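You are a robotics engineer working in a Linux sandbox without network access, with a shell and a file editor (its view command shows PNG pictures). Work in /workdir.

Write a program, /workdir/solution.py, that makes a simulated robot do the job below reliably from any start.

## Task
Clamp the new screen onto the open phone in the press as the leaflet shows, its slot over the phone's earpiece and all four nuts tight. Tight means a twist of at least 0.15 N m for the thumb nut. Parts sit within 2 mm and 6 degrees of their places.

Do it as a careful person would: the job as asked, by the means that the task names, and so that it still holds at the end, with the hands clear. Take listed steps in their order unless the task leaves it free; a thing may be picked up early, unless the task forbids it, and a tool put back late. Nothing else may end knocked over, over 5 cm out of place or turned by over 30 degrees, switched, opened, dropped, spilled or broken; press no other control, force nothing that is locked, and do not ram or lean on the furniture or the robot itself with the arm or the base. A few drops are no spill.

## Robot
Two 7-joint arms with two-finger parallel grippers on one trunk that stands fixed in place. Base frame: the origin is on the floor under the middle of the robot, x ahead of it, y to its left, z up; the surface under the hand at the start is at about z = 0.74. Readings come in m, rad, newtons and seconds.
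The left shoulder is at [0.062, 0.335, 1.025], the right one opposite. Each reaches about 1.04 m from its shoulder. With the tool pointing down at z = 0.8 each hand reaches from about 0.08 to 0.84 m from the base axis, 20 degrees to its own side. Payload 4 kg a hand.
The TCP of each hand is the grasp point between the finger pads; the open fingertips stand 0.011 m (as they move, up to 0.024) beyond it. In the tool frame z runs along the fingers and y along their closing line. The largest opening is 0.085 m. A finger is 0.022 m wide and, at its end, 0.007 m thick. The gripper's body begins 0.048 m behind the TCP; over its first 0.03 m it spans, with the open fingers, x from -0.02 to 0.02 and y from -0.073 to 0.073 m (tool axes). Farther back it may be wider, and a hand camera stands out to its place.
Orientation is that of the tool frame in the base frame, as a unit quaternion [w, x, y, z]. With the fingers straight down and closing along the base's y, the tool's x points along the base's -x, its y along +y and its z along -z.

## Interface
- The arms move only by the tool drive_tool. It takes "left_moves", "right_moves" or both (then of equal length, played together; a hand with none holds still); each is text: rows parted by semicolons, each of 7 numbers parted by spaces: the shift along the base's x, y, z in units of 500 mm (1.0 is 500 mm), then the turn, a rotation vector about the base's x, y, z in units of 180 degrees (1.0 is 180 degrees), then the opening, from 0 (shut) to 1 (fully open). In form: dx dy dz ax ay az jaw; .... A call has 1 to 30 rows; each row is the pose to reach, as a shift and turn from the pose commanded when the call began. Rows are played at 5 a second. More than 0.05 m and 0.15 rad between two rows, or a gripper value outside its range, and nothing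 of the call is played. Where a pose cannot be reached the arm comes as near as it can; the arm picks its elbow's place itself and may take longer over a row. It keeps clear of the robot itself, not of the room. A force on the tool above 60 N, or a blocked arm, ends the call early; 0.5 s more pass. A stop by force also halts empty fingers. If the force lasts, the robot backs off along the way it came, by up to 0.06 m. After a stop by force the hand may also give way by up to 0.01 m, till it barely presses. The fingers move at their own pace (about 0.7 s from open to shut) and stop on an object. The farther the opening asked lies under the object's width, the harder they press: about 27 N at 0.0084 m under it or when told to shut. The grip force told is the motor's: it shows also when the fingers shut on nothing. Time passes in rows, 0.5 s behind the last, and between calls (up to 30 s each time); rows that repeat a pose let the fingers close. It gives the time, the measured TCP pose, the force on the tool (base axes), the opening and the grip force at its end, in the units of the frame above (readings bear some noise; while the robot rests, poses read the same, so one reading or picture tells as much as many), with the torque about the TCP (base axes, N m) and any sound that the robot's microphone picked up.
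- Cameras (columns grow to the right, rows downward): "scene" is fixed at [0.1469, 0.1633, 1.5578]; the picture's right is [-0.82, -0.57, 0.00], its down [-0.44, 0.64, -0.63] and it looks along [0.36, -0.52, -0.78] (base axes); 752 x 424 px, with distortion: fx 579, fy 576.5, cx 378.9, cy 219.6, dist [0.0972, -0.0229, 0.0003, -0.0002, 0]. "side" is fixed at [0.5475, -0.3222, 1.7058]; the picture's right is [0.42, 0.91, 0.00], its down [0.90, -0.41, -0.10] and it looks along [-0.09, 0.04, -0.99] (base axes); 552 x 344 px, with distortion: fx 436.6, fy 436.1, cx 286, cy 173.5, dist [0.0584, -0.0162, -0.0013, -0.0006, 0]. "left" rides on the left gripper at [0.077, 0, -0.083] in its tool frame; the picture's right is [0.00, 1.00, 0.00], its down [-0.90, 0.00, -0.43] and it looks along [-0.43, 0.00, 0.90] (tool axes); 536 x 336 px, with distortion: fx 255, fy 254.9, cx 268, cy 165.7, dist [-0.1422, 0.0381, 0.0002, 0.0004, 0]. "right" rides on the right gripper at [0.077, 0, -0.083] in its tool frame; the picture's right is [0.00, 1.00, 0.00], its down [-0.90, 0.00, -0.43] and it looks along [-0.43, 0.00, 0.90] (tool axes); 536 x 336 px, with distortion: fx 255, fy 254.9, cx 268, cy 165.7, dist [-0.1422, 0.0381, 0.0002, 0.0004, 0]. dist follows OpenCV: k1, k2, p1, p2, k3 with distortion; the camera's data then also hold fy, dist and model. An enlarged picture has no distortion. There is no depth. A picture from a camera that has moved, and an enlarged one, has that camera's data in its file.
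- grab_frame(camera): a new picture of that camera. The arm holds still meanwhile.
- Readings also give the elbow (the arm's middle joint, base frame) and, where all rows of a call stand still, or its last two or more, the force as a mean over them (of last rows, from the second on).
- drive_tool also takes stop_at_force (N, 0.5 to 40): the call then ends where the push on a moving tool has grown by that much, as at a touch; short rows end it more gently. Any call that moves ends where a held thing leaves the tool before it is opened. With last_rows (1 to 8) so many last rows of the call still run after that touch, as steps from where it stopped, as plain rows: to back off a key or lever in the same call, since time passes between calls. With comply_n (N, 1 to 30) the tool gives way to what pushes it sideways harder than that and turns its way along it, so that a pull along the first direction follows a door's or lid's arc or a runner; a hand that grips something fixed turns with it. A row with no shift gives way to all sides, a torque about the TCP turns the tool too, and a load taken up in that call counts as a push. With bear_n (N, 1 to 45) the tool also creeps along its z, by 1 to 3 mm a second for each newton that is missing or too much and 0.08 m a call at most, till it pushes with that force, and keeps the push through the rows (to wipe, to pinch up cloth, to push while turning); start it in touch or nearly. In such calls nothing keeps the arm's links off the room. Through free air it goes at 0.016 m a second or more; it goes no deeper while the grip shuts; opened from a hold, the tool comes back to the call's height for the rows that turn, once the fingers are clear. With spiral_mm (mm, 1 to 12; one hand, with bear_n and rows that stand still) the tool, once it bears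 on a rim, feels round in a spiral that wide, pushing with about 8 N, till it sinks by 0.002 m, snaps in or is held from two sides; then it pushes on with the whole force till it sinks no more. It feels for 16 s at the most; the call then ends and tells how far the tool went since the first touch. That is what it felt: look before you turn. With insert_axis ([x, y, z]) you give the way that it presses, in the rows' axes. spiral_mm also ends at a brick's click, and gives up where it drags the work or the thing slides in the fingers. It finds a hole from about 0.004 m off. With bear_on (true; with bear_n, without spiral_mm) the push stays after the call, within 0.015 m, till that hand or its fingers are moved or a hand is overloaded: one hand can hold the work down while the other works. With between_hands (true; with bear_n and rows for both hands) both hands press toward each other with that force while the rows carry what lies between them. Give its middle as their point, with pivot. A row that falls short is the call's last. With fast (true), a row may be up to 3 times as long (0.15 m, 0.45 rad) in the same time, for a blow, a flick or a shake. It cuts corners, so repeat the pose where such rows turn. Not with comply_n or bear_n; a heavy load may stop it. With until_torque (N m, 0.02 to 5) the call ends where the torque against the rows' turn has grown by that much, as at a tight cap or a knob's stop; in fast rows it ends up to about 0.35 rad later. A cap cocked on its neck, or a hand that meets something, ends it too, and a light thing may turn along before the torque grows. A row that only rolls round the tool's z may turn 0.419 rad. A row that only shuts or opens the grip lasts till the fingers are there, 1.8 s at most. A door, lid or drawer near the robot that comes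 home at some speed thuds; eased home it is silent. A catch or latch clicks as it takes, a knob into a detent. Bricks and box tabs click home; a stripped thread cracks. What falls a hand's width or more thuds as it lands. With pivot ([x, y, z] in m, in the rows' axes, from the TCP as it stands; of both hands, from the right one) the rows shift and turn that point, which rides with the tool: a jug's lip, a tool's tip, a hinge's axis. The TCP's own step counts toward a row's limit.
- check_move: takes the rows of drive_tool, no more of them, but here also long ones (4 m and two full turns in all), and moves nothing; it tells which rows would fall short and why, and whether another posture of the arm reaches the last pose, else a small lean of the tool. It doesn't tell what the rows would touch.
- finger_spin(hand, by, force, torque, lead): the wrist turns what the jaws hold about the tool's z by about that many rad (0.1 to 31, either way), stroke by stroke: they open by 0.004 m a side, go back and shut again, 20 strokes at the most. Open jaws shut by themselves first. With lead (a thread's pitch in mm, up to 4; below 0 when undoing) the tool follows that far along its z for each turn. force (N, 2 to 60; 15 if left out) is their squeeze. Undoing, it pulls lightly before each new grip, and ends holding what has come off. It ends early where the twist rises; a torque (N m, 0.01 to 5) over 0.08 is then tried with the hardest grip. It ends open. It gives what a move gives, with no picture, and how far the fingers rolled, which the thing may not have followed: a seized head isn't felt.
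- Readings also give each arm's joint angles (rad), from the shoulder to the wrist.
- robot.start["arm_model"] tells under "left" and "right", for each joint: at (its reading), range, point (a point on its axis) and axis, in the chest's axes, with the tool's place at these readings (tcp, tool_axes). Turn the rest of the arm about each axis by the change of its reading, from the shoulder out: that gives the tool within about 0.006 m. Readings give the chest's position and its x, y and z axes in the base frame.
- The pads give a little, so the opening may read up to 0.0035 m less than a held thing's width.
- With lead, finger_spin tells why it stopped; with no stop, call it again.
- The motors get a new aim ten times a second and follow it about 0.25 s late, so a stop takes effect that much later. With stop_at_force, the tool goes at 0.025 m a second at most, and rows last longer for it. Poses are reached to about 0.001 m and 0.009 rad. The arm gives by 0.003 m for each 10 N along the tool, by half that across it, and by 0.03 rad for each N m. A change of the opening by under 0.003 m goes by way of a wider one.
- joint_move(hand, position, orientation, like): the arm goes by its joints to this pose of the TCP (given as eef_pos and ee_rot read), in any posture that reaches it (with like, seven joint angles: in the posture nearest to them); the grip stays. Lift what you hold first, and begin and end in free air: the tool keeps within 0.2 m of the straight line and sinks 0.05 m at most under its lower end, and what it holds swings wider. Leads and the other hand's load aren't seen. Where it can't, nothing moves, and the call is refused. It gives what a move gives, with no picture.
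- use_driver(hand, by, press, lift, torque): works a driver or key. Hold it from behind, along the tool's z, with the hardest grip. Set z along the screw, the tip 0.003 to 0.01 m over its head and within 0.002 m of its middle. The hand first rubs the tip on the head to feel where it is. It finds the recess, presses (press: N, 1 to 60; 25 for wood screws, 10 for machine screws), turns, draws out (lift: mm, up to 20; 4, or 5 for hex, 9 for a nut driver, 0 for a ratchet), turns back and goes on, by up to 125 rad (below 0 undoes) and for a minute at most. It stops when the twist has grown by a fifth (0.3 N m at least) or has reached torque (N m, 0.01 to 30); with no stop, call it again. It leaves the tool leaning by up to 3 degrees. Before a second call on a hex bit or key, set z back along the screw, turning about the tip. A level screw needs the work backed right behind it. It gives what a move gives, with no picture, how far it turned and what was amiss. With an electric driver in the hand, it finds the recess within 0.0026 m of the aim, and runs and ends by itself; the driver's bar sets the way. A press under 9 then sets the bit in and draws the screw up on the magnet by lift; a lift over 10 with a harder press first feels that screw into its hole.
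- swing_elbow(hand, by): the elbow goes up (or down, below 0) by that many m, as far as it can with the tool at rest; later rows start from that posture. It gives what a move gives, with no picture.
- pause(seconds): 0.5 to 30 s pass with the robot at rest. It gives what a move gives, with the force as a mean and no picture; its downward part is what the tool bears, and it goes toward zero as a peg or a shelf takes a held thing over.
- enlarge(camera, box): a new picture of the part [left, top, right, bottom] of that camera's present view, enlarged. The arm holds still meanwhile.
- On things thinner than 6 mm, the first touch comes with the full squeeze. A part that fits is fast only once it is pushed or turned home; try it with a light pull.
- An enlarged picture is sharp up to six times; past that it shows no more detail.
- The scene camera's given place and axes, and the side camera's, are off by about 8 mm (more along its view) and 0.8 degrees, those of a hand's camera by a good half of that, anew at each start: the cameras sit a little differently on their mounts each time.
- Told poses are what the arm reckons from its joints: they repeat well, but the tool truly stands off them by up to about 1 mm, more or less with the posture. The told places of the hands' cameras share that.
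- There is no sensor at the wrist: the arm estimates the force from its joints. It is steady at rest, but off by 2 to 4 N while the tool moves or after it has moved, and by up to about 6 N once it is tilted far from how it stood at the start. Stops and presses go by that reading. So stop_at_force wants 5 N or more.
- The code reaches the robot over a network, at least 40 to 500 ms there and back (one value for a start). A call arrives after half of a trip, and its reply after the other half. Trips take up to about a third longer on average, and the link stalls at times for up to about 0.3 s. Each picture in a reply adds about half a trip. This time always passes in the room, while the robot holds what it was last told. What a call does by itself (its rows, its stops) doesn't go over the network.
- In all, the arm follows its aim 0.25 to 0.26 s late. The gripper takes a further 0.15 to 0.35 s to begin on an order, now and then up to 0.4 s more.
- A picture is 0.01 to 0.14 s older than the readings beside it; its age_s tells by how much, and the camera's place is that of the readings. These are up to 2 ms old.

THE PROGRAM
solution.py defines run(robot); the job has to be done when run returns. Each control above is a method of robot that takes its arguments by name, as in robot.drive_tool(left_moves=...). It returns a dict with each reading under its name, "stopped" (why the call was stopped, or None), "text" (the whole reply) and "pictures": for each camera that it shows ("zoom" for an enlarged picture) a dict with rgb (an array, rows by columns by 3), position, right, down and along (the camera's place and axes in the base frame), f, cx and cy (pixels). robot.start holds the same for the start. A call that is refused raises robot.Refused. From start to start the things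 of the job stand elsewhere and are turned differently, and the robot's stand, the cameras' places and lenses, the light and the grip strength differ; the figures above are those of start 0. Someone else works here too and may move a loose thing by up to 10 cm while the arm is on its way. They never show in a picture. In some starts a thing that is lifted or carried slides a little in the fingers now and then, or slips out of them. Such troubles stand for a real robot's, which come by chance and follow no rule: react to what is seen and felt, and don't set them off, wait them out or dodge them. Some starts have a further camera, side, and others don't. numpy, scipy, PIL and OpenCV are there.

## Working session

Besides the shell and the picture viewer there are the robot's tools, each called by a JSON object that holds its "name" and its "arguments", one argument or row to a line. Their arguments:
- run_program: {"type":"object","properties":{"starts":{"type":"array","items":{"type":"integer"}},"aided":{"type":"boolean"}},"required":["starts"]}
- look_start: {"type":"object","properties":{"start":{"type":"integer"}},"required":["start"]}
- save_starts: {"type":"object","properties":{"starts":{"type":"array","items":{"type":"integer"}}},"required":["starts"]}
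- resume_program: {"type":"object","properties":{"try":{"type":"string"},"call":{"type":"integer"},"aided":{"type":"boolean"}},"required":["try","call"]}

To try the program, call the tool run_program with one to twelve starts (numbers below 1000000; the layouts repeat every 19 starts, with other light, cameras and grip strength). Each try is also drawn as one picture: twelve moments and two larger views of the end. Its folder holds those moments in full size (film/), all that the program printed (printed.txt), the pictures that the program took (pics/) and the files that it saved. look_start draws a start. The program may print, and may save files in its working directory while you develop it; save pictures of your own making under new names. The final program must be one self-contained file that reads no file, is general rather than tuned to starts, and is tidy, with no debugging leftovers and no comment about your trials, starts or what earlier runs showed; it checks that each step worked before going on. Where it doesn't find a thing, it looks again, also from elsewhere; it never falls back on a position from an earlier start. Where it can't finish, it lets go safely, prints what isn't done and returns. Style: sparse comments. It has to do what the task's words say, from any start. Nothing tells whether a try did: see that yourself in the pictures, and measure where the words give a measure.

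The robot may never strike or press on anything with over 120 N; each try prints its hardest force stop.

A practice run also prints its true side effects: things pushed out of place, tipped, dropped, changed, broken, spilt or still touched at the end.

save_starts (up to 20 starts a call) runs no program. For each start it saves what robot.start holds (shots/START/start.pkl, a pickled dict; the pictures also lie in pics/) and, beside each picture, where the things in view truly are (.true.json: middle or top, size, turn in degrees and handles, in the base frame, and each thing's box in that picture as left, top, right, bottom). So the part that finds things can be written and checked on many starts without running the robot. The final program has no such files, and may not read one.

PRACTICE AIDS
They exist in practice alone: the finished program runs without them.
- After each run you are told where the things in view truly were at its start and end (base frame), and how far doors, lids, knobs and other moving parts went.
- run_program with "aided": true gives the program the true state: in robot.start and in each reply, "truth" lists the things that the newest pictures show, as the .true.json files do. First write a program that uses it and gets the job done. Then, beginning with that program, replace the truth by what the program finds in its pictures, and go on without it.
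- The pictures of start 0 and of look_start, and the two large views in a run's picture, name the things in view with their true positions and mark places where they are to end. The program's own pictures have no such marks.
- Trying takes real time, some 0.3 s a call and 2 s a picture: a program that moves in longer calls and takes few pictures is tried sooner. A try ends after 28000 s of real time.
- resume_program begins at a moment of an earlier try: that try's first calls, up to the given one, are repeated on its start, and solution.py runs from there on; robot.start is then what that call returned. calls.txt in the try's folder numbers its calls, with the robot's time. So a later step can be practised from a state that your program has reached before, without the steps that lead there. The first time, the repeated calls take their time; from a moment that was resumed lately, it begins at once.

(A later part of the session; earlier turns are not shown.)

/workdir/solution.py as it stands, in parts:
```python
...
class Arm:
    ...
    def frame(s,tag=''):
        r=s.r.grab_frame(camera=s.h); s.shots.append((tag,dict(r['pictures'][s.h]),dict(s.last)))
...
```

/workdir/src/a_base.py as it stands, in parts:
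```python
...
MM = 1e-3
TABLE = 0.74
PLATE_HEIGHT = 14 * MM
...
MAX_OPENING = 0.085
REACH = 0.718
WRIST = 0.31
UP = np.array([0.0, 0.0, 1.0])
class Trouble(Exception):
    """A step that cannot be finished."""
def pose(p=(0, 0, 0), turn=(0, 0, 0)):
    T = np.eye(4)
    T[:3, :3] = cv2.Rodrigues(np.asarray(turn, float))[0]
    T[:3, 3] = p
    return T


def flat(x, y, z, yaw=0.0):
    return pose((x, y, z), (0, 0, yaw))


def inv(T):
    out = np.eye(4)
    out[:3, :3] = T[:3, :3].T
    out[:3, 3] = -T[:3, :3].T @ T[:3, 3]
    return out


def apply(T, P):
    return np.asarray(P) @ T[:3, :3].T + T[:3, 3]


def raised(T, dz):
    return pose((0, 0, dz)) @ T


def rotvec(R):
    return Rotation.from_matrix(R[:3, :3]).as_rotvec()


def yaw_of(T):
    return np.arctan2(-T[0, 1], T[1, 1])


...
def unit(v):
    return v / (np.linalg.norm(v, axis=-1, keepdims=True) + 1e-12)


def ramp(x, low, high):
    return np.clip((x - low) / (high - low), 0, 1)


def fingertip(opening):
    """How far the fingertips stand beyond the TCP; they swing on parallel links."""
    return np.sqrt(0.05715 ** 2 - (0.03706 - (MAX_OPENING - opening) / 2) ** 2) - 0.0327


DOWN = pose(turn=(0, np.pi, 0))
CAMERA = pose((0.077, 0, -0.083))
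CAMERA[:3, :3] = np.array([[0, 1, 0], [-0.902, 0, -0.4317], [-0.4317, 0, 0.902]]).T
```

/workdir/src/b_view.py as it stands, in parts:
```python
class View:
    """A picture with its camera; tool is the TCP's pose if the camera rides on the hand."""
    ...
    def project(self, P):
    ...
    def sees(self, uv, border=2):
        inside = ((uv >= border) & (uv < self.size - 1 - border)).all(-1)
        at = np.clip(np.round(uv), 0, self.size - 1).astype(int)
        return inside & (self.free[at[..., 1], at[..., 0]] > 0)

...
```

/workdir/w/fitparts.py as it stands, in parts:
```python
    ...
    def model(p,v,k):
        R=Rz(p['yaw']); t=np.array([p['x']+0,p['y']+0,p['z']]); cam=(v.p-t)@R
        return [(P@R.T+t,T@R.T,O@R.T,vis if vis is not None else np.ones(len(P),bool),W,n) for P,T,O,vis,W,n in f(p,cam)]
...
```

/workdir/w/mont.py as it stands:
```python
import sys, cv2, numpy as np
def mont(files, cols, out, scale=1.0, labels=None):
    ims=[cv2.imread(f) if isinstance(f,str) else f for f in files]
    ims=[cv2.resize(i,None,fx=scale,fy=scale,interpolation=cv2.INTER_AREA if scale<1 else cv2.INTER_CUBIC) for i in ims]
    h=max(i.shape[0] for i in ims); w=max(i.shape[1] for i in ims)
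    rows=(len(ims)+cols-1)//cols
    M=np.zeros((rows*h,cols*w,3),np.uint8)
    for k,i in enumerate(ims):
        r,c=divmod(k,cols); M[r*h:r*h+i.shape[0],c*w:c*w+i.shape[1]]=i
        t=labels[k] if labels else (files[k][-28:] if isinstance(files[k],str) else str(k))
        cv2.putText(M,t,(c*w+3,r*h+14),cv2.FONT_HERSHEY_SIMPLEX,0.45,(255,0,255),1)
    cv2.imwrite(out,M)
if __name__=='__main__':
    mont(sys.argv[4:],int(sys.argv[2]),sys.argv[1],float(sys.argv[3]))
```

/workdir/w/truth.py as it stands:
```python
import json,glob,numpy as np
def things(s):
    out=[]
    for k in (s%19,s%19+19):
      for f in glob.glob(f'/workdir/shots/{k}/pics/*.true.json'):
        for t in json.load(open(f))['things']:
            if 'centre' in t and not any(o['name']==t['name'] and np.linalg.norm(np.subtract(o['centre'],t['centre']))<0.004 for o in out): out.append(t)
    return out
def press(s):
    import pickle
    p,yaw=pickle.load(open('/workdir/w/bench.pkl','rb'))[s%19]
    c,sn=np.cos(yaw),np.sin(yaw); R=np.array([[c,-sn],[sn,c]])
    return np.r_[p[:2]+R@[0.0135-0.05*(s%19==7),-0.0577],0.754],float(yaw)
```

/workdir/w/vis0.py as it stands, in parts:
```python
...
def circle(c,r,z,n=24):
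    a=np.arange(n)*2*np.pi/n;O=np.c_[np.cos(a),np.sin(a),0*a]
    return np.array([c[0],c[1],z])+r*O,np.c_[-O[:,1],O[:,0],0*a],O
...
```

```bash
cd /workdir; cat > src/c_models.py <<'E'


def colours(rgb):
    """Soft colour classes, each from 0 to 1."""
    h, s, v = cv2.split(cv2.cvtColor(rgb.astype(np.float32) / 255, cv2.COLOR_RGB2HSV))

    def hue(middle, width):
        return ramp(np.abs((h - middle + 180) % 360 - 180), width + 5, width)

    blue = hue(197, 17) * ramp(s, 0.3, 0.45)
    level = np.median(v[blue > 0.5]) if (blue > 0.5).sum() > 200 else np.percentile(v, 75) + 1e-3
    lit = ramp(v, 0.03, 0.08)
    return {"blue": blue,
            "orange": hue(22, 8) * ramp(s, 0.35, 0.55) * lit,
            "red": hue(-4, 15) * ramp(s, 0.25, 0.4) * lit,
            "green": hue(150, 22) * ramp(s, 0.15, 0.3) * lit,
            "gold": hue(45, 13) * np.maximum(ramp(s, 0.42, 0.6), ramp(v / level, 1.4, 1.6)) * lit,
            "dark": ramp(v / level, 0.8, 0.45) * lit,
            "pale": ramp(s, 0.4, 0.25) * ramp(v / level, 0.6, 1.0)}


def box(x, y, x0, x1, y0, y1, radius=0.0):
    """Signed distance to a rounded rectangle."""
    qx = np.abs(x - (x0 + x1) / 2) - (x1 - x0) / 2 + radius
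    qy = np.abs(y - (y0 + y1) / 2) - (y1 - y0) / 2 + radius
    return np.hypot(np.maximum(qx, 0), np.maximum(qy, 0)) + np.minimum(np.maximum(qx, qy), 0) - radius


def band(distance, low, high):
    return (distance > low) & (distance < high)


# Edge samples are rows of: point (mm), tangent, outward direction, the normals of the two faces
# that meet there, and the colour change to expect on the way out (zero for any change).
BRIGHTER, DARKER, ANY = (0.34, 0.33, 0.33), (-0.34, -0.33, -0.33), (0, 0, 0)
REDDER, GREENER, LESS_RED, LESS_ORANGE = (1, 0, 0), (0, 1, 0), (-0.8, 0.4, 0.4), (-0.7, 0, 0.7)


def samples(point, tangent, out, face_a, face_b, change):
    columns = [np.broadcast_to(np.array(c, float), (len(point), 3)) for c in (point, tangent, out, face_a, face_b, change)]
    return np.stack(columns, 1)


def contour(x0, x1, y0, y1, radius=2.0, step=2.5):
    """Points and outward normals around a rounded rectangle."""
    middle, core = np.array([x0 + x1, y0 + y1]) / 2, np.array([x1 - x0, y1 - y0]) / 2 - radius
    points, normals = [], []
    for axis, side in itertools.product((0, 1), (-1, 1)):
        normal, along = side * np.eye(2)[axis], np.eye(2)[1 - axis]
        count = int(2 * core[1 - axis] / step)
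        for t in (np.arange(count) + 0.5) / max(count, 1) * 2 - 1:
            points.append(middle + normal * (core[axis] + radius) + along * t * core[1 - axis])
            normals.append(normal)
    count = 4 * int(np.pi / 2 * radius / step + 0.2)
    for angle in (np.arange(count) + 0.5) / max(count, 1) * 2 * np.pi:
        normal = np.array([np.cos(angle), np.sin(angle)])
        points.append(middle + np.sign(normal) * core + radius * normal)
        normals.append(normal)
    return np.array(points), np.array(normals)


def ring(x, y, radius, step):
    return contour(x - radius, x + radius, y - radius, y + radius, radius, step)


def printed(outline, z, change):
    """An edge in a top face."""
    point, out = np.c_[outline[0], np.full(len(outline[0]), z)], np.c_[outline[1], np.zeros(len(outline[1]))]
    return samples(point, np.cross(UP, out), out, UP, -UP, change)


def rim(outline, z, face, change):
    """An edge between a wall and the top (face 1) or the underside (face -1)."""
    edges = printed(outline, z, change)
    edges[:, 3], edges[:, 4] = face * UP, edges[:, 2]
    return edges


def guide_edges():
    profile = np.array([(0, 0), (5, 0), (5, 8.55), (1.8, 8.55), (0, 7.05)])
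    rows = []
    for inner, low, high, axes in ((29.55, 48.65, 61.65, [0, 1, 2]), (61.7, 16.5, 29.5, [1, 0, 2])):
        corners = np.c_[np.zeros(5), profile + (inner, 0)]
        sides = np.roll(corners, -1, 0) - corners
        faces = unit(np.cross(sides, (1, 0, 0)))
        block = []
        for i, corner in enumerate(corners):
            along = corner + np.outer(np.linspace(low + 2, high - 2, 8), (1, 0, 0))
            block.append(samples(along, (1, 0, 0), faces[i - 1] + faces[i], faces[i - 1], faces[i], BRIGHTER))
            for x, end in ((low, (-1, 0, 0)), (high, (1, 0, 0))):
                across = corner + (x, 0, 0) + np.outer((0.3, 0.5, 0.7), sides[i])
                if np.linalg.norm(sides[i]) > 3:
                    block.append(samples(across, unit(sides[i]), faces[i] + end, faces[i], end, BRIGHTER))
        for sx, sy in itertools.product((-1, 1), (-1, 1)):
            mirrored = np.vstack(block)
            mirrored[:, :5] = mirrored[:, :5][..., axes] * (sx, sy, 1)
            rows.append(mirrored)
    return np.vstack(rows)


class Kind:
    """A kind of thing: its size and face height in mm, its edges, and its colour pattern from above.

    pattern(x, y) lists (colour, where it is, where it is not); period is its symmetry about z.
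    """

    def __init__(self, name, size, face, period, edges, pattern):
        self.name, self.size, self.face, self.period = name, np.array(size) * MM, face * MM, period
        self.edges, self.pattern = np.vstack(edges), pattern
        self.edges[:, 0] *= MM


def press_pattern(x, y):
    plate = box(x, y, -77.7, 77.7, -61.75, 61.75, 6)
    guides = np.minimum(box(abs(x), abs(y), 48.6, 61.6, 29.5, 34.5), box(abs(x), abs(y), 61.7, 66.7, 16.5, 29.5))
    return [("blue", band(plate, 5, 13), band(plate, -20, -1)), ("dark", guides < 1, band(guides, 5, 12))]


def pad_pattern(x, y):
    body = box(x, y, -61, 61, -29, 29, 7.7)
    return [("orange", band(body, -12, 0), band(body, 0, 8))]


BATTERY, SHIELD, CHIP = (-40.8, 16.7, -17.7, 22.06), (24.9, 44.4, -0.16, 20.0), (26.35, 40.76, -19.84, -3.26)
BOARDS = (-55.1, -44.3, -22.1, 22.1), (20.35, 55.2, -23.2, 23.2)
DISPLAY, SLOT = (-48.2, 45.8, -24.4, 24.4), (51.4, 53.4, -7.3, 7.3)


def phone_pattern(x, y):
    battery, shield, chip = (box(x, y, *b) < 0 for b in (BATTERY, SHIELD, CHIP))
    boards = ((box(x, y, *BOARDS[0]) < 0) | (box(x, y, *BOARDS[1]) < 0)) & ~shield & ~chip
    body = box(x, y, -61, 61, -29, 29, 7)
    return [("green", boards, battery | shield | band(body, -3, 4)), ("dark", battery | chip, shield | band(body, -4, 0))]


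def screen_pattern(x, y):
    display = box(x, y, *DISPLAY)
    bezel = (box(x, y, -59.65, 59.65, -27.5, 27.5, 6) < 0) & (display > 0)
    return [("dark", band(display, -8, 0), bezel), ("pale", bezel, band(display, -8, 0))]


def bar_pattern(x, y):
    body = np.minimum(box(x, y, -33, 33, -9, 9), np.hypot(abs(x) - 42.2, y) - 10.6)
    return [("red", body < 0, band(body, 1, 8))]


def nut_pattern(x, y):
    r = np.hypot(x, y)
    return [("gold", band(r, 4.5, 11.5), band(r, 14, 20) | (r < 2.5))]


def bar_edges():
    rows = []
    for side in (-1, 1):
        points, normals = ring(side * 42.2, 0, 10.6, 1.5)
        outer = side * normals[:, 0] > -0.5
        flank = np.c_[np.linspace(-30, 30, 24), np.full(24, side * 9.0)], np.tile((0.0, side), (24, 1))
        for outline in ((points[outer], normals[outer]), flank):
            rows += [rim(outline, 12, 1, LESS_RED), rim(outline, 0, -1, LESS_RED)]
        rows.append(printed(ring(side * 42.2, 0, 3.4, 1.0), 12, REDDER))
    return rows


PRESS = Kind("press", (155.4, 123.5, 0), 4, np.pi,
             [guide_edges(), rim(contour(-77.7, 77.7, -61.75, 61.75, 5.8, 4), 0, 1, (-1, 0, 0))], press_pattern)
PAD = Kind("pad", (122, 58, 4), 4, np.pi,
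           [rim(contour(-61, 61, -29, 29, 7.7), z, face, LESS_ORANGE) for z, face in ((4, 1), (0, -1))], pad_pattern)
PHONE = Kind("phone", (122, 58, 8.7), 7.2, 2 * np.pi,
             [printed(contour(*b), 7.2, change) for b, change in
              ((BATTERY, BRIGHTER), (SHIELD, DARKER), (CHIP, GREENER), (BOARDS[0], REDDER), (BOARDS[1], REDDER))],
             phone_pattern)
SCREEN = Kind("screen", (119.3, 55, 2.3), 2.3, 2 * np.pi,
              [printed(outline, 2.3, BRIGHTER) for outline in
               (contour(*DISPLAY, 1.0), contour(*SLOT, 1.0, 0.6), ring(52.4, -14.5, 2.1, 0.7))], screen_pattern)
BAR = Kind("bar", (105.6, 21.2, 12), 12, np.pi, bar_edges(), bar_pattern)
NUT = Kind("nut", (24.6, 24.6, 13), 13, 0,
           [printed(ring(0, 0, 12.2, 0.75), 13, ANY), printed(ring(0, 0, 3.3, 0.5), 13, REDDER)], nut_pattern)
E
cat > src/d_find.py <<'E'


def match(chart, kind, yaws=None, count=1):
    """The best places of a kind's pattern in a map, as (score, pose of its face)."""
    if not hasattr(chart, "classes"):
        chart.classes = {k: c.astype(np.float32) for k, c in colours(chart.rgb).items()}
    if yaws is None or not kind.period:
        yaws = np.arange(0, kind.period or 1e-3, np.radians(5))
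    n = int((np.hypot(*kind.size[:2]) / 2 + 10 * MM) / chart.cell)
    u, v = np.mgrid[-n:n + 1, -n:n + 1] * chart.cell / MM
    best = np.full(chart.seen.shape, -1.0, np.float32)
    turned = np.zeros_like(best)
    for yaw in yaws:
        c, s = np.cos(yaw), np.sin(yaw)
        layers = kind.pattern(c * u + s * v, c * v - s * u)
        score = sum(cv2.filter2D(chart.classes[name], -1, (on / on.sum() - off / off.sum()).astype(np.float32),
                                 borderType=cv2.BORDER_CONSTANT) for name, on, off in layers) / len(layers)
        turned[score > best] = yaw
        best = np.maximum(best, score)
    peaks = []
    for _ in range(count):
        i, j = np.unravel_index(best.argmax(), best.shape)
        x, y = chart.low + chart.cell * np.array([i, j])
        peaks.append((float(best[i, j]), chart.frame @ flat(x, y, 0, turned[i, j])))
        cv2.circle(best, (int(j), int(i)), int(0.8 * kind.size[1] / chart.cell), -1.0, -1)
    return peaks


def find_edges(view, kind, T, span):
    """Looks across each visible model edge. Gives the points, what was found, the normals and which are real."""
    edges = kind.edges
    toward = apply(inv(T), view.T[:3, 3]) - edges[:, 0]
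    edges = edges[((edges[:, 3] * toward).sum(1) > 0) != ((edges[:, 4] * toward).sum(1) > 0)]
    edges = edges[view.sees(view.project(apply(T, edges[:, 0])), 3)]
    point, change = edges[:, 0], edges[:, 5]
    uv, ahead, out = (view.project(apply(T, point + 1e-4 * d)) for d in (0, edges[:, 1], edges[:, 2]))
    normal = unit(ahead - uv)[:, ::-1] * (1, -1)
    normal *= np.sign(((out - uv) * normal).sum(1, keepdims=True))
    scale = view.scale(T[:3, 3])
    stride = max(0.5, 0.1 * MM * scale)
    n = int(max(1.5, span * scale) / stride) + 2
    offsets = np.arange(-n, n + 1) * stride
    if not hasattr(view, "smooth"):
        view.smooth = cv2.split(cv2.GaussianBlur(view.rgb.astype(np.float32), (0, 0), 1.4 * stride))
    at = uv[:, None] + offsets[:, None] * normal[:, None]
    profile = np.stack([map_coordinates(c, [at[..., 1], at[..., 0]], order=1, mode="nearest") for c in view.smooth], -1)
    step = profile[:, 2:] - profile[:, :-2]
    response = np.where(change.any(1, keepdims=True), (step * change[:, None]).sum(2), np.linalg.norm(step, axis=2) / 1.7)
    k, rows = response[:, 1:-1].argmax(1) + 1, np.arange(len(point))
    before, peak, after = response[rows, k - 1], response[rows, k], response[rows, k + 1]
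    shift = offsets[k + 1] + 0.5 * stride * (before - after) / np.minimum(before - 2 * peak + after, -1e-6)
    return point, uv + shift[:, None] * normal, normal, (peak > 3.5) & (peak >= before) & (peak >= after)


def fit(kind, views, T, slack, spans=(2.5, 1.5, 0.8, 0.6), mount=None):
    """Fits a kind's edges to views, starting from T, which is trusted to slack (mm and degrees, own axes).

    With a mount, the camera's seat on the hand is fitted too. Gives the pose, the share of
    edges that agree with it, and the mount.
    """
    sigma = np.r_[np.array(slack[:3]) * MM, np.radians(slack[3:])]
    if mount is not None:
        sigma = np.r_[sigma, [6 * MM] * 3, [0.012] * 3]

    def state(x):
        seat = None if mount is None else mount @ pose(x[6:9], x[9:])
        for view in views if mount is not None else ():
            view.T = view.told @ seat
        return T @ pose(x[:3], x[3:6]), seat

    def residuals(x):
        now = state(x)[0]
        return np.concatenate([((view.project(apply(now, p[ok])) - uv[ok]) * normal[ok]).sum(1) / pixel
                               for view, pixel, (p, uv, normal, ok) in zip(views, pixels, found)])

    x = np.zeros(len(sigma))
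    pixels = [max(1.0, 0.25 * MM * view.scale(T[:3, 3])) for view in views]
    for span in spans:
        found = [find_edges(view, kind, state(x)[0], span * MM) for view in views]
        if sum(f[3].sum() for f in found) < 15:
            return T, 0.0, mount
        for _ in range(3):
            r = residuals(x)
            J = np.stack([(residuals(x + d) - r) / 1e-6 for d in 1e-6 * np.eye(len(x))], 1) * sigma
            weight = 1 / (1 + (r / max(0.3, 3 * np.median(np.abs(r)))) ** 2)
            x -= sigma * np.linalg.solve(J.T @ (J * weight[:, None]) + np.eye(len(x)), J.T @ (weight * r) + x / sigma)
    agree = (np.abs(residuals(x)) < 1.0).sum()
    total = max(sum(len(f[0]) for f in found), 0.25 * len(kind.edges))
    return state(x)[0], agree / total, state(x)[1]
E
cat > w/lib.py <<'E'
import sys,pickle,glob,json,time,os; sys.path.insert(0,'/workdir/w')
exec(''.join(open(f).read() for f in sorted(glob.glob('/workdir/src/[a-z]_*.py'))))
from truth import *
from mont import mont
np.set_printoptions(precision=2,suppress=True,linewidth=200)
def toolof(r,h):
    q=r[h+'_ee_rot']; return pose(r[h+'_eef_pos'],Rotation.from_quat([*q[1:],q[0]]).as_rotvec())
def overlay(view,kind,T,k=2,im=None):
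    if im is None: im=cv2.resize(view.rgb[:,:,::-1],None,fx=k,fy=k,interpolation=cv2.INTER_CUBIC)
    p,uv,n,ok=find_edges(view,kind,T,0.6*MM); q=view.project(apply(T,p)); r=np.abs(((q-uv)*n).sum(1))/max(1,0.25*MM*view.scale(T[:3,3]))
    for u,o in zip(q,ok&(r<1)): cv2.circle(im,tuple(np.round(((u+.5)*k-.5)*16).astype(int)),14,(0,255,0) if o else (255,0,255),-1,cv2.LINE_AA,4)
    return im
def show(T): return '(%.1f %.1f %.1f | %.1f %.1f %.1f)'%(*(T[:3,3]*1000),*np.degrees(Rotation.from_matrix(T[:3,:3]).as_euler('xyz')))
E
cat > w/t3.py <<'E'
exec(open('w/lib.py').read())
for s in list(range(38))+[46]:
    st=pickle.load(open(f'shots/{s}/start.pkl','rb')); P,yaw=press(s); out=[]
    t0=time.time()
    for c,pic in st['pictures'].items():
        v=View(pic,toolof(st,c) if c in('left','right') else None,0.085)
        m=Map(v,flat(0,0,0.758),P[:2]-0.35,P[:2]+0.35,0.003)
        pk=match(m,PRESS,count=2); e=np.linalg.norm(pk[0][1][:2,3]-P[:2])
        out.append('%s %.2f(%.2f) %3d'%(c,pk[0][0],pk[1][0],e*1000))
    print(s,' | '.join(out),round(time.time()-t0,1))
E
python3 w/t3.py
```

```text
0 scene 0.92(0.29)   2 | right 0.90(0.29)   5 | left 0.92(0.29)   2 | side 0.69(0.26)   2 0.9
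1 scene 0.90(0.29)  12 | right 0.52(0.24)   4 | left 0.42(0.28)   2 | side 0.86(0.27)   7 1.0
2 scene 0.87(0.34)  12 | right 0.73(0.34)  16 | left 0.75(0.26)  10 | side 0.94(0.31)  11 1.0
3 scene 0.91(0.29)   2 | right 0.69(0.27)   5 | left 0.63(0.25)   8 | side 0.95(0.28)   8 1.4
4 scene 0.86(0.27)  34 | right 0.78(0.26)   5 | left 0.27(0.25)  82 | side 0.71(0.26)   1 1.0
5 scene 0.86(0.40)   8 | right 0.64(0.23)   8 | left 0.17(0.16) 337 | side 0.92(0.36)   5 1.0
6 scene 0.72(0.32)  19 | right 0.55(0.40)   5 | left 0.77(0.31)   8 | side 0.66(0.31)   4 1.0
7 scene 0.89(0.32)  40 | right 0.66(0.32)  12 | left 0.59(0.34)   8 | side 0.92(0.33)   8 1.0
8 scene 0.78(0.32)  16 | right 0.33(0.21)  58 | left 0.48(0.27)   6 | side 0.87(0.25)   8 1.0
9 scene 0.81(0.35)  19 | right 0.61(0.28)   1 | left 0.58(0.29)   5 | side 0.93(0.26)   7 1.1
10 scene 0.87(0.27)  12 | right 0.90(0.27)   2 | left 0.58(0.27)   1 | side 0.84(0.27)   8 1.3
11 scene 0.87(0.30)   5 | right 0.78(0.31)   4 | left 0.85(0.29)   2 | side 0.72(0.28)   1 1.1
12 scene 0.91(0.30)  11 | right 0.83(0.26)   5 | left 0.87(0.28)   7 | side 0.68(0.26)  10 1.1
13 scene 0.90(0.28)  12 | right 0.86(0.25)   4 | left 0.87(0.31)   8 | side 0.88(0.29)  11 1.0
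14 scene 0.91(0.31)  32 | right 0.93(0.27)   9 | left 0.90(0.27)   6 | side 0.87(0.26)   6 0.9
15 scene 0.72(0.27)   8 | right 0.58(0.42)   8 | left 0.27(0.25) 123 | side 0.79(0.30)  11 1.1
16 scene 0.85(0.28)  26 | right 0.86(0.27)   5 | left 0.72(0.28)  10 | side 0.91(0.37)   2 1.1
17 scene 0.80(0.33)   6 | right 0.54(0.37)   7 | left 0.30(0.23) 104 | side 0.63(0.34)   2 1.0
18 scene 0.73(0.30)  19 | right 0.77(0.29)   5 | left 0.80(0.31)   2 | side 0.86(0.26)   1 1.1
19 scene 0.88(0.28)  17 | right 0.90(0.26)   5 | left 0.86(0.28)   8 | side 0.77(0.30)   4 0.9
20 scene 0.80(0.29)  25 | right 0.75(0.27)   7 | left 0.40(0.29)   4 | side 0.86(0.28)   8 0.8
21 scene 0.86(0.31)   8 | right 0.85(0.31)  10 | left 0.94(0.29)   5 | side 0.85(0.30)   8 0.8
22 scene 0.84(0.28)   7 | right 0.79(0.28)   2 | left 0.45(0.24)  20 | side 0.92(0.32)   7 0.8
23 scene 0.92(0.27)   8 | right 0.69(0.25)   5 | left 0.92(0.29)   2 | side 0.83(0.28)  11 0.9
24 scene 0.80(0.32)  51 | right 0.88(0.29)   8 | left 0.16(0.15) 117 | side 0.90(0.36)   2 1.0
25 scene 0.71(0.31)  13 | right 0.58(0.42)   2 | left 0.32(0.28) 250 | side 0.80(0.32)   1 1.0
26 scene 0.87(0.34)  16 | right 0.45(0.28)   7 | left 0.37(0.30)   4 | side 0.87(0.31)   7 1.0
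27 scene 0.93(0.27)  23 | right 0.30(0.24)  53 | left 0.80(0.24)   5 | side 0.87(0.26)   2 1.0
28 scene 0.83(0.29)   8 | right 0.89(0.24)   5 | left 0.70(0.28)   8 | side 0.86(0.25)   5 1.0
29 scene 0.83(0.31)  17 | right 0.87(0.24)   2 | left 0.88(0.28)   9 | side 0.81(0.25)   9 1.0
30 scene 0.79(0.29)  22 | right 0.85(0.34)   2 | left 0.47(0.29)  11 | side 0.82(0.29)   5 0.9
31 scene 0.79(0.30)  13 | right 0.65(0.23)   2 | left 0.65(0.26)   8 | side 0.82(0.27)   4 0.9
32 scene 0.89(0.30)  11 | right 0.87(0.27)   8 | left 0.86(0.26)   9 | side 0.89(0.25)   5 1.0
33 scene 0.94(0.28)  19 | right 0.89(0.26)   5 | left 0.89(0.26)  11 | side 0.91(0.28)  16 1.0
34 scene 0.75(0.29)  31 | right 0.56(0.42)   4 | left 0.26(0.24) 144 | side 0.80(0.31)   6 1.0
35 scene 0.78(0.28)  16 | right 0.65(0.27)   2 | left 0.85(0.28)   2 | side 0.87(0.31)   4 1.0
36 scene 0.76(0.33)  33 | right 0.71(0.40)   8 | left 0.83(0.30)   2 | side 0.76(0.34)   1 0.9
37 scene 0.77(0.29)  10 | right 0.81(0.27)   1 | left 0.50(0.28)   5 | side 0.73(0.27)   8 0.8
46 scene 0.81(0.31)  13 | right 0.34(0.22)  57 | left 0.77(0.26)   8 | side 0.81(0.25)   7 0.8
```

```bash
cd /workdir; python3 - <<'E'
import pickle,numpy as np
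S=pickle.load(open('runs/011_start9/shots.pkl','rb'))
for i in (10,11): print({k:v for k,v in S[i][1].items() if k!='rgb'},S[i][2]['right_eef_pos'],S[i][2]['right_ee_rot'])
for s in (0,5,23):
    st=pickle.load(open(f'shots/{s}/start.pkl','rb')); print({k:v for k,v in st['pictures']['right'].items() if k!='rgb'},st['right_eef_pos'],st['right_ee_rot'],st['pictures']['right']['rgb'].shape)
E
cat > src/e_arm.py <<'E'


def hand_hull(opening):
    """Outer points of the hand, its camera and the wrist, in the tool frame."""
    half, tip = opening / 2, fingertip(opening)
    points = [(0.011, half + 0.008, tip), (-0.011, half + 0.008, tip), (0.017, half + 0.028, tip - 0.035),
              (-0.017, half + 0.028, tip - 0.035), (0.02, 0.06 + 0.3 * half, -0.06), (-0.02, 0.06 + 0.3 * half, -0.06),
              (0.105, 0.02, -0.078), (0.075, 0.02, -0.066), (0.092, 0.047, -0.122), (-0.06, 0.022, -0.075)]
    return np.vstack([np.array(points) * (1, side, 1) for side in (-1, 1)])


class Bench:
    """The press, the wall on its right, the leaflet leaning behind it and the box to the left of that."""

    def __init__(self, frame):
        self.frame = frame
        self.wall, self.leaflet, self.left = -0.243, 0.115, 0.255

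    def at(self, x, y, z, yaw=0.0):
        return self.frame @ flat(x, y, z, yaw)

    def height(self, T):
        return T[2, 3] - self.frame[2, 3]

    def clearance(self, points):
        x, y, z = apply(inv(self.frame), points).T
        z = z + PLATE_HEIGHT
        leaflet = 0.777 * (self.leaflet - x) + 0.63 * z
        crate = np.max([self.leaflet - 0.01 - x, self.left + 0.015 - y, z - 0.08], axis=0)
        return np.min([y - self.wall, leaflet, crate], axis=0)


class Arm:
    def __init__(self, robot, side):
        start = robot.start
        self.robot, self.side, self.reply = robot, side, start
        self.model = {k: np.array(v) for k, v in start["arm_model"][side].items()}
        self.chest = pose(start["chest position"])
        self.chest[:3, :3] = np.array(start["chest axes"]).T
        self.shoulder = apply(self.chest, self.model["point"][1])
        self.aim, self.jaw = self.tool, min(self.opening, MAX_OPENING)
        self.lens = View(start["pictures"][side])
        self.camera, self.mount = inv(self.tool) @ self.lens.told, np.eye(4)
        self.bench = None

    def read(self, name):
        return np.array(self.reply[self.side + "_" + name])

    @property
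    def tool(self):
        return pose(self.read("eef_pos"), Rotation.from_quat(np.roll(self.read("ee_rot"), -1)).as_rotvec())

    @property
    def opening(self):
        return float(self.read("opening"))

    def heading(self, point):
        return np.arctan2(*(point - self.shoulder)[1::-1])

    def stretch(self, T):
        return np.linalg.norm(apply(T, (0, 0, -WRIST)) - self.shoulder)

    def forward(self, joints):
        """The tool's pose, and each joint's point and axis."""
        T, points, axes = self.chest, [], []
        for point, axis, angle in zip(self.model["point"], unit(self.model["axis"]), joints - self.model["at"]):
            points.append(apply(T, point))
            axes.append(T[:3, :3] @ axis)
            T = T @ pose(point, axis * angle) @ pose(-point)
        tool = pose(self.model["tcp"])
        tool[:3, :3] = self.model["tool_axes"].T
        return T @ tool, np.array(points), np.array(axes)

    def solve(self, T, swing):
        """Joint angles for T with the elbow up, and swung inward by that angle."""
        sign = np.sign(self.model["axis"][0][2])
        heading = self.heading(apply(T, (0, 0, -WRIST))) - yaw_of(self.chest)
        roll = (yaw_of(T) - yaw_of(self.chest) - heading) % (2 * np.pi) - np.pi
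        joints = np.array([sign * heading + swing, 0.7, swing, 1.4, 0, 1.0, sign * roll])
        for _ in range(40):
            now, points, axes = self.forward(joints)
            error = np.r_[T[:3, 3] - now[:3, 3], 0.3 * rotvec(T @ inv(now))]
            if np.abs(error).max() < 1e-4:
                joints[6] = (joints[6] + np.pi) % (2 * np.pi) - np.pi
                return joints
            J = np.r_[np.cross(axes, now[:3, 3] - points).T, 0.3 * axes.T] * (np.arange(7) != 2)
            change = J.T @ np.linalg.solve(J @ J.T + 1e-5 * np.eye(6), error)
            joints += change * min(1, 0.3 / np.abs(change).max())
            joints[3] = max(joints[3], 0.05)
        return None

    def clearance(self, joints):
        """Room between the bench's surroundings and the hand, the wrist and the elbow."""
        if self.bench is None:
            return 1.0
        tool, points, _ = self.forward(joints)
        hand = self.bench.clearance(apply(tool, hand_hull(self.jaw))).min()
        links = apply(inv(self.bench.frame), points[[3, 5]])[:, 1] - self.bench.wall - (0.11, 0.06)
        return min(hand, links.min())

    def posture(self, T, swings=(0.3, 0.6, 0.9, 0.0, 1.2)):
        """Joint angles for T within the joints' ranges and with the elbow off the wall, or None."""
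        if self.stretch(T) > REACH + 0.008:
            return None
        low, high = self.model["range"].T
        for swing in swings:
            joints = self.solve(T, swing)
            if joints is None or (joints < low + 0.12).any() or (joints > high - 0.12).any():
                continue
            elbow = self.forward(joints)[1][3]
            if self.bench is None or apply(inv(self.bench.frame), elbow)[1] > self.bench.wall + 0.13:
                return joints
        return None

    def within_reach(self, T, pivot):
        """T, leaning about the pivot toward the shoulder as far as the arm needs."""
        axis = unit(np.cross(UP, self.shoulder - pivot))
        for lean in np.radians(np.arange(0, 46, 3)):
            leaning = pose(pivot, axis * lean) @ pose(-pivot) @ T
            if self.stretch(leaning) < REACH - 0.005:
                break
        return leaning

    def path_is_clear(self, start, end):
        path = [start + (end - start) * t for t in np.linspace(0, 1, 13)]
        room = [self.clearance(joints) for joints in path]
        height = [self.forward(joints)[0][2, 3] for joints in path]
        return (min(room) > min(room[0], room[-1], 0.012) - 0.002
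                and min(height) > min(height[0], height[-1], TABLE + 0.12) - 0.005)

    def travel(self, T):
        """Goes by the joints, by way of the open space before the press where the direct way is tight."""
        routes = [[T]]
        if self.bench is not None:
            hub = self.bench.at(-0.08, 0.0, 0.11)[:3, 3]
            first, last = (pose(hub, rotvec(R)) for R in (self.aim, T))
            routes += [[last, T], [first, T], [first, last, T]]
        plans = [(route, [self.posture(P) for P in route]) for route in routes]
        plans = [(route, postures) for route, postures in plans if all(q is not None for q in postures)]
        if not plans:
            raise Trouble("a pose is out of the arm's reach")
        route, postures = next((plan for plan in plans if all(
            self.path_is_clear(a, b) for a, b in zip([self.read("joint angles")] + plan[1], plan[1]))), plans[-1])
        for P, joints in zip(route, postures):
            rotation = np.roll(Rotation.from_matrix(P[:3, :3]).as_quat(), 1)
            self.reply = self.robot.joint_move(hand=self.side, position=P[:3, 3].tolist(),
                                               orientation=rotation.tolist(), like=joints.tolist())
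            self.aim = self.tool if self.reply["stopped"] else P
            if self.reply["stopped"]:
                return False
        return True

    def drive(self, poses, **options):
        """Plays one row for each pose. False if the call was stopped."""
        start = self.aim
        rows = [np.r_[(P[:3, 3] - start[:3, 3]) / 0.5, rotvec(P @ inv(start)) / np.pi, self.jaw / MAX_OPENING]
                for P in poses]
        text = ";".join(" ".join("%.6f" % value for value in row) for row in rows)
        self.reply = self.robot.drive_tool(**{self.side + "_moves": text}, **options)
        stop = self.reply["stopped"] or ""
        self.aim = self.tool if stop or "bear_n" in options else poses[-1]
        if "row's line" in stop:
            way = unit(poses[-1][:3, 3] - start[:3, 3])
            self.aim = pose(start[:3, 3] + way * (way @ (self.tool - start)[:3, 3]), rotvec(poses[-1]))
        return not stop

    def go(self, T, step=0.02, hold=0, **options):
        shift, turn = (T - self.aim)[:3, 3], rotvec(T @ inv(self.aim))
        count = int(np.clip(np.ceil(max(np.linalg.norm(shift) / step, np.linalg.norm(turn) / 0.1)), 1, 30 - hold))
        base = pose(turn=rotvec(self.aim))
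        poses = [pose(self.aim[:3, 3] + shift * t, turn * t) @ base for t in np.arange(1, count + 1) / count]
        return self.drive(poses + [T] * hold, **options)

    def set_jaw(self, opening, hold=1):
        self.jaw = float(np.clip(opening, 0, MAX_OPENING))
        return self.go(self.aim, hold=hold)

    def settle(self, T, arm_length=0.0, tolerance=0.5 * MM):
        """Goes to T, and approaches it anew while the joints' play leaves the tool too far off."""
        done = self.go(T, hold=1)
        for angle in (0, 3, 1.5, 4.5, 0.7):
            error = np.linalg.norm((self.tool - T)[:2, 3]) + arm_length * abs(rotvec(self.tool @ inv(T))[2])
            if not done or error < tolerance:
                break
            aside = pose(T[:3, 3] + np.array([np.cos(angle), np.sin(angle), 2]) * 2 * MM, (0, 0, 0.03 * np.cos(angle)))
            done = self.drive([aside @ pose(turn=rotvec(T))] * 2 + [T] * 2)
        return done

    def feel_down(self, distance, force=6.0, step=1.2 * MM):
        """Lowers the tool until it touches. True if it did."""
        return not self.go(raised(self.aim, -distance), step, stop_at_force=force)

    def look(self, points=None):
        """The hand camera's picture, enlarged to take in the points."""
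        if points is None:
            picture = self.robot.grab_frame(camera=self.side)["pictures"][self.side]
        else:
            self.lens.T = self.tool @ self.camera @ self.mount
            uv, size = self.lens.project(points), self.lens.size
            half = size / 2 * np.clip(((np.ptp(uv, axis=0) + 16) / size).max(), 0.2, 0.98)
            middle = np.clip((uv.min(0) + uv.max(0)) / 2, half, size - half)
            corners = [int(v) for v in np.r_[middle - half, middle + half]]
            picture = self.robot.enlarge(camera=self.side, box=corners)["pictures"]["zoom"]
        return View(picture, self.tool, self.opening, self.mount)
E
cat > src/f_setup.py <<'E'


def corners(kind, T, margin=0.0):
    half = kind.size / 2 + margin
    return apply(T, [(x * half[0], y * half[1], z * kind.size[2]) for x in (-1, 1) for y in (-1, 1) for z in (0, 1)])


def spot_press(view, middle=(0.5, 0.0), span=(0.7, 0.95), cell=3 * MM):
    """The press in a view, facing away from the robot, with its score."""
    chart = Map(view, flat(0, 0, TABLE + PLATE_HEIGHT + PRESS.face), np.subtract(middle, span), np.add(middle, span), cell)
    score, T = match(chart, PRESS)[0]
    return score, raised(T, -PRESS.face) @ flat(0, 0, 0, np.pi * (T[:2, 0] @ T[:2, 3] < 0))


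def find_press(robot, arms):
    """Looks in the start's pictures first, then from other places with each hand."""
    by_side = {arm.side: arm for arm in arms}
    views = [View(picture, by_side[name].tool, by_side[name].opening) if name in by_side else View(picture)
             for name, picture in robot.start["pictures"].items()]
    score, T = max((spot_press(view) for view in views), key=lambda found: found[0])
    for (x, y), arm in itertools.product(((0.4, 0.25), (0.55, 0.3), (0.4, 0.08), (0.3, 0.3)), arms):
        if score > 0.55:
            break
        arm.go(pose((x, y * np.sign(arm.shoulder[1]), 1.1)) @ pose(turn=rotvec(arm.aim)), 0.04)
        views = [arm.look(), View(robot.grab_frame(camera="scene")["pictures"]["scene"])]
        score, T = max((spot_press(view) for view in views), key=lambda found: found[0])
    if score <= 0.55:
        raise Trouble("the press is nowhere to be seen")
    return T


def park(idle, working, bench):
    """Draws the idle hand back to its own shoulder if it is near the other arm's way."""
    zone = [bench.at(x, y, 0)[:2, 3] for x in (-0.2, 0.1) for y in (-0.17, 0.05, 0.27)]
    way = np.vstack([np.linspace(working.shoulder[:2], point, 12) for point in zone])
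    place = np.array([0.27, 1.02 * idle.shoulder[1], max(1.08, idle.tool[2, 3])])
    room, room_there = (np.linalg.norm(way - point[:2], axis=1).min() for point in (idle.tool[:3, 3], place))
    if room > min(0.4, room_there) or bench.clearance([place])[0] < 0.14 and room > 0.2:
        return
    yaw = yaw_of(idle.tool) + idle.heading(place) - idle.heading(idle.tool[:3, 3])
    if not idle.travel(flat(*place, yaw) @ DOWN):
        raise Trouble("the idle arm is blocked")


def calibrate(arm, bench):
    """Finds the press and the camera's true seat together, from a touch and views all around."""
    middle = bench.frame[:3, 3]
    heading = arm.heading(middle)
    side = np.sign((yaw_of(arm.tool) - heading + np.pi) % (2 * np.pi) - np.pi) or 1.0
    arm.jaw = MAX_OPENING
    views, seen = [], []
    for height, turn in ((0.17, 0.7), (0.085, 1.5), (0.085, 3.1), (0.085, 4.7)):
        x, y, z = bench.frame[:3, 3]
        T = flat(x, y, z + height, heading + side * turn) @ DOWN
        if not arm.travel(arm.within_reach(T, T[:3, 3])):
            raise Trouble("the arm is blocked on its way to the press")
        views.append(arm.look(corners(PRESS, bench.frame, 0.0 if seen else 0.04)))
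        score, T = spot_press(views[-1], (x, y), (0.17, 0.17), 1.5 * MM)
        T, agree, _ = fit(PRESS, views[-1:], T, (5, 5, 8, 1.5, 1.5, 4), (4, 3, 2, 1))
        print("press view", round(score, 2), round(agree, 2), show(T))
        if score < 0.4:
            views.pop()
            continue
        seen.append(T)
        bench.frame = flat(*np.mean(seen, 0)[:2, 3], z, yaw_of(T))
    if len(views) < 3:
        raise Trouble("the press is not seen well enough")
    arm.travel(bench.at(0, 0, 0.06, np.pi) @ DOWN)
    arm.set_jaw(0.02)
    arm.go(bench.at(0, 0, 0.012 + fingertip(0.02), np.pi) @ DOWN)
    if not arm.feel_down(0.024):
        raise Trouble("the press's plate is not where it was seen")
    bench.frame[2, 3] = arm.tool[2, 3] - fingertip(arm.opening)
    arm.jaw = 0.03
    arm.go(bench.at(0, 0, 0.075, np.pi) @ DOWN)
    arm.set_jaw(MAX_OPENING)
    bench.frame, agree, arm.mount = fit(PRESS, views, bench.frame, (10, 10, 0.1, 0.05, 0.05, 3), (1.5, 1.5, 1, 0.7, 0.6),
                                        np.eye(4), seen)
    print("press", round(agree, 2), show(bench.frame), "mount", show(arm.mount))
    if agree < 0.4:
        raise Trouble("the press is not seen well enough")


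def gaze(arm, point, distance, yaw):
    """Brings the hand camera to look at a point from that far, turned as near to yaw as there is room."""
    for turn in (0, 0.6, -0.6, 1.3, -1.3, 2.0, -2.0):
        T = flat(0, 0, 0, yaw + turn) @ DOWN
        T[:3, 3] = point - apply(T @ arm.camera, (0, -0.12 * distance, distance))
        T = arm.within_reach(T, point)
        joints = arm.posture(T)
        if joints is not None and arm.clearance(joints) > 0.01:
            return arm.travel(T)
    return False
E
python3 - <<'E'
s=open('/workdir/src/d_find.py').read()
s=s.replace("def fit(kind, views, T, slack, spans=(2.5, 1.5, 0.8, 0.6), mount=None):","def fit(kind, views, T, slack, spans=(2.5, 1.5, 0.8, 0.6), mount=None, seen=None):")
s=s.replace("""    With a mount, the camera's seat on the hand is fitted too. Gives the pose, the share of
    edges that agree with it, and the mount.""","""    With a mount, the camera's seat on the hand is fitted too; seen then tells where each view
    alone shows the thing. Gives the pose, the share of edges that agree with it, and the mount.""")
s=s.replace("""        found = [find_edges(view, kind, state(x)[0], span * MM) for view in views]
""","""        found = [find_edges(view, kind, P, span * MM) for view, P in zip(views, seen or [state(x)[0]] * len(views))]
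        seen = None
""")
open('/workdir/src/d_find.py','w').write(s)
s=open('/workdir/src/a_base.py').read()
s=s[:s.index("CAMERA = pose")]
open('/workdir/src/a_base.py','w').write(s)
E
cat > w/dev.py <<'E'


def show(T): return '(%.1f %.1f %.1f | %.1f %.1f %.1f)'%(*(T[:3,3]*1000),*np.degrees(Rotation.from_matrix(T[:3,:3]).as_euler('xyz')))
E
cat src/[a-f]_*.py w/dev.py > solution.py; cat >> solution.py <<'E'
import pickle
def run(robot):
    arms = [Arm(robot, side) for side in ("left", "right")]
    bench = Bench(find_press(robot, arms))
    arm, idle = sorted(arms, key=lambda a: np.linalg.norm(a.shoulder - bench.at(0, 0.02, 0)[:3, 3]))
    print(arm.side, show(bench.frame))
    park(idle, arm, bench)
    arm.bench = bench
    calibrate(arm, bench)
    V=[]
    for x, y in ((0.0, -0.04), (-0.12, -0.04), (-0.12, 0.16), (0.0, 0.16)):
        ok=gaze(arm, bench.at(x, y, 0)[:3, 3], 0.29, yaw_of(bench.frame) + np.pi)
        v=arm.look(); V.append(v); print(ok,show(arm.tool),arm.read('joint angles'),arm.reply['t'])
    pickle.dump((bench.frame,arm.mount,[v.__dict__ for v in V]),open('survey.pkl','wb'))
E
```

```text
{'position': array([ 0.6488, -0.3036,  0.9211]), 'right': array([ 6.e-04, -1.e+00,  4.e-03]), 'down': array([-0.9055,  0.0013,  0.4244]), 'along': array([-0.4244, -0.0038, -0.9055]), 'f': 419.1, 'cx': 270.2, 'cy': 158.1, 'age_s': 0.029} [0.572, -0.3045, 0.838] [0.003, 1.0, 0.001, 0.003]
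{'position': array([ 0.6489, -0.3036,  0.9208]), 'right': array([ 6.0e-04, -1.0e+00,  4.1e-03]), 'down': array([-0.9052,  0.0012,  0.425 ]), 'along': array([-0.425 , -0.004 , -0.9052]), 'f': 930.2, 'cx': 271.9, 'cy': -70.5, 'age_s': 0.052} [0.572, -0.3045, 0.838] [0.003, 1.0, 0.001, 0.003]
{'position': array([ 0.2501, -0.324 ,  1.1568]), 'right': array([-0.0012,  1.    , -0.0011]), 'down': array([0.9021, 0.0016, 0.4315]), 'along': array([ 4.315e-01, -5.000e-04, -9.021e-01]), 'f': 255.0, 'cx': 268.0, 'cy': 165.7, 'fy': 254.9, 'dist': array([-0.1422,  0.0381,  0.0002,  0.0004,  0.    ]), 'model': 'radial', 'age_s': 0.042} [0.3268, -0.3237, 1.0741] [0.0, 0.0, 1.0, 0.0] (336, 536, 3)
{'position': array([ 0.2487, -0.3254,  1.1005]), 'right': array([-1.5e-03,  1.0e+00,  4.0e-04]), 'down': array([0.9015, 0.0012, 0.4327]), 'along': array([ 0.4327,  0.001 , -0.9015]), 'f': 255.0, 'cx': 268.0, 'cy': 165.7, 'fy': 254.9, 'dist': array([-0.1422,  0.0381,  0.0002,  0.0004,  0.    ]), 'model': 'radial', 'age_s': 0.026} [0.326, -0.3246, 1.0179] [0.001, 0.0, 1.0, 0.0] (336, 536, 3)
{'position': array([ 0.2159, -0.3548,  1.1571]), 'right': array([0.0011, 1.    , 0.0013]), 'down': array([ 0.903 , -0.0016,  0.4295]), 'along': array([ 4.295e-01,  7.000e-04, -9.030e-01]), 'f': 255.0, 'cx': 268.0, 'cy': 165.7, 'fy': 254.9, 'dist': array([-0.1422,  0.0381,  0.0002,  0.0004,  0.    ]), 'model': 'radial', 'age_s': 0.036} [0.2924, -0.3541, 1.0744] [-0.001, 0.0, 1.0, 0.001] (336, 536, 3)
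```

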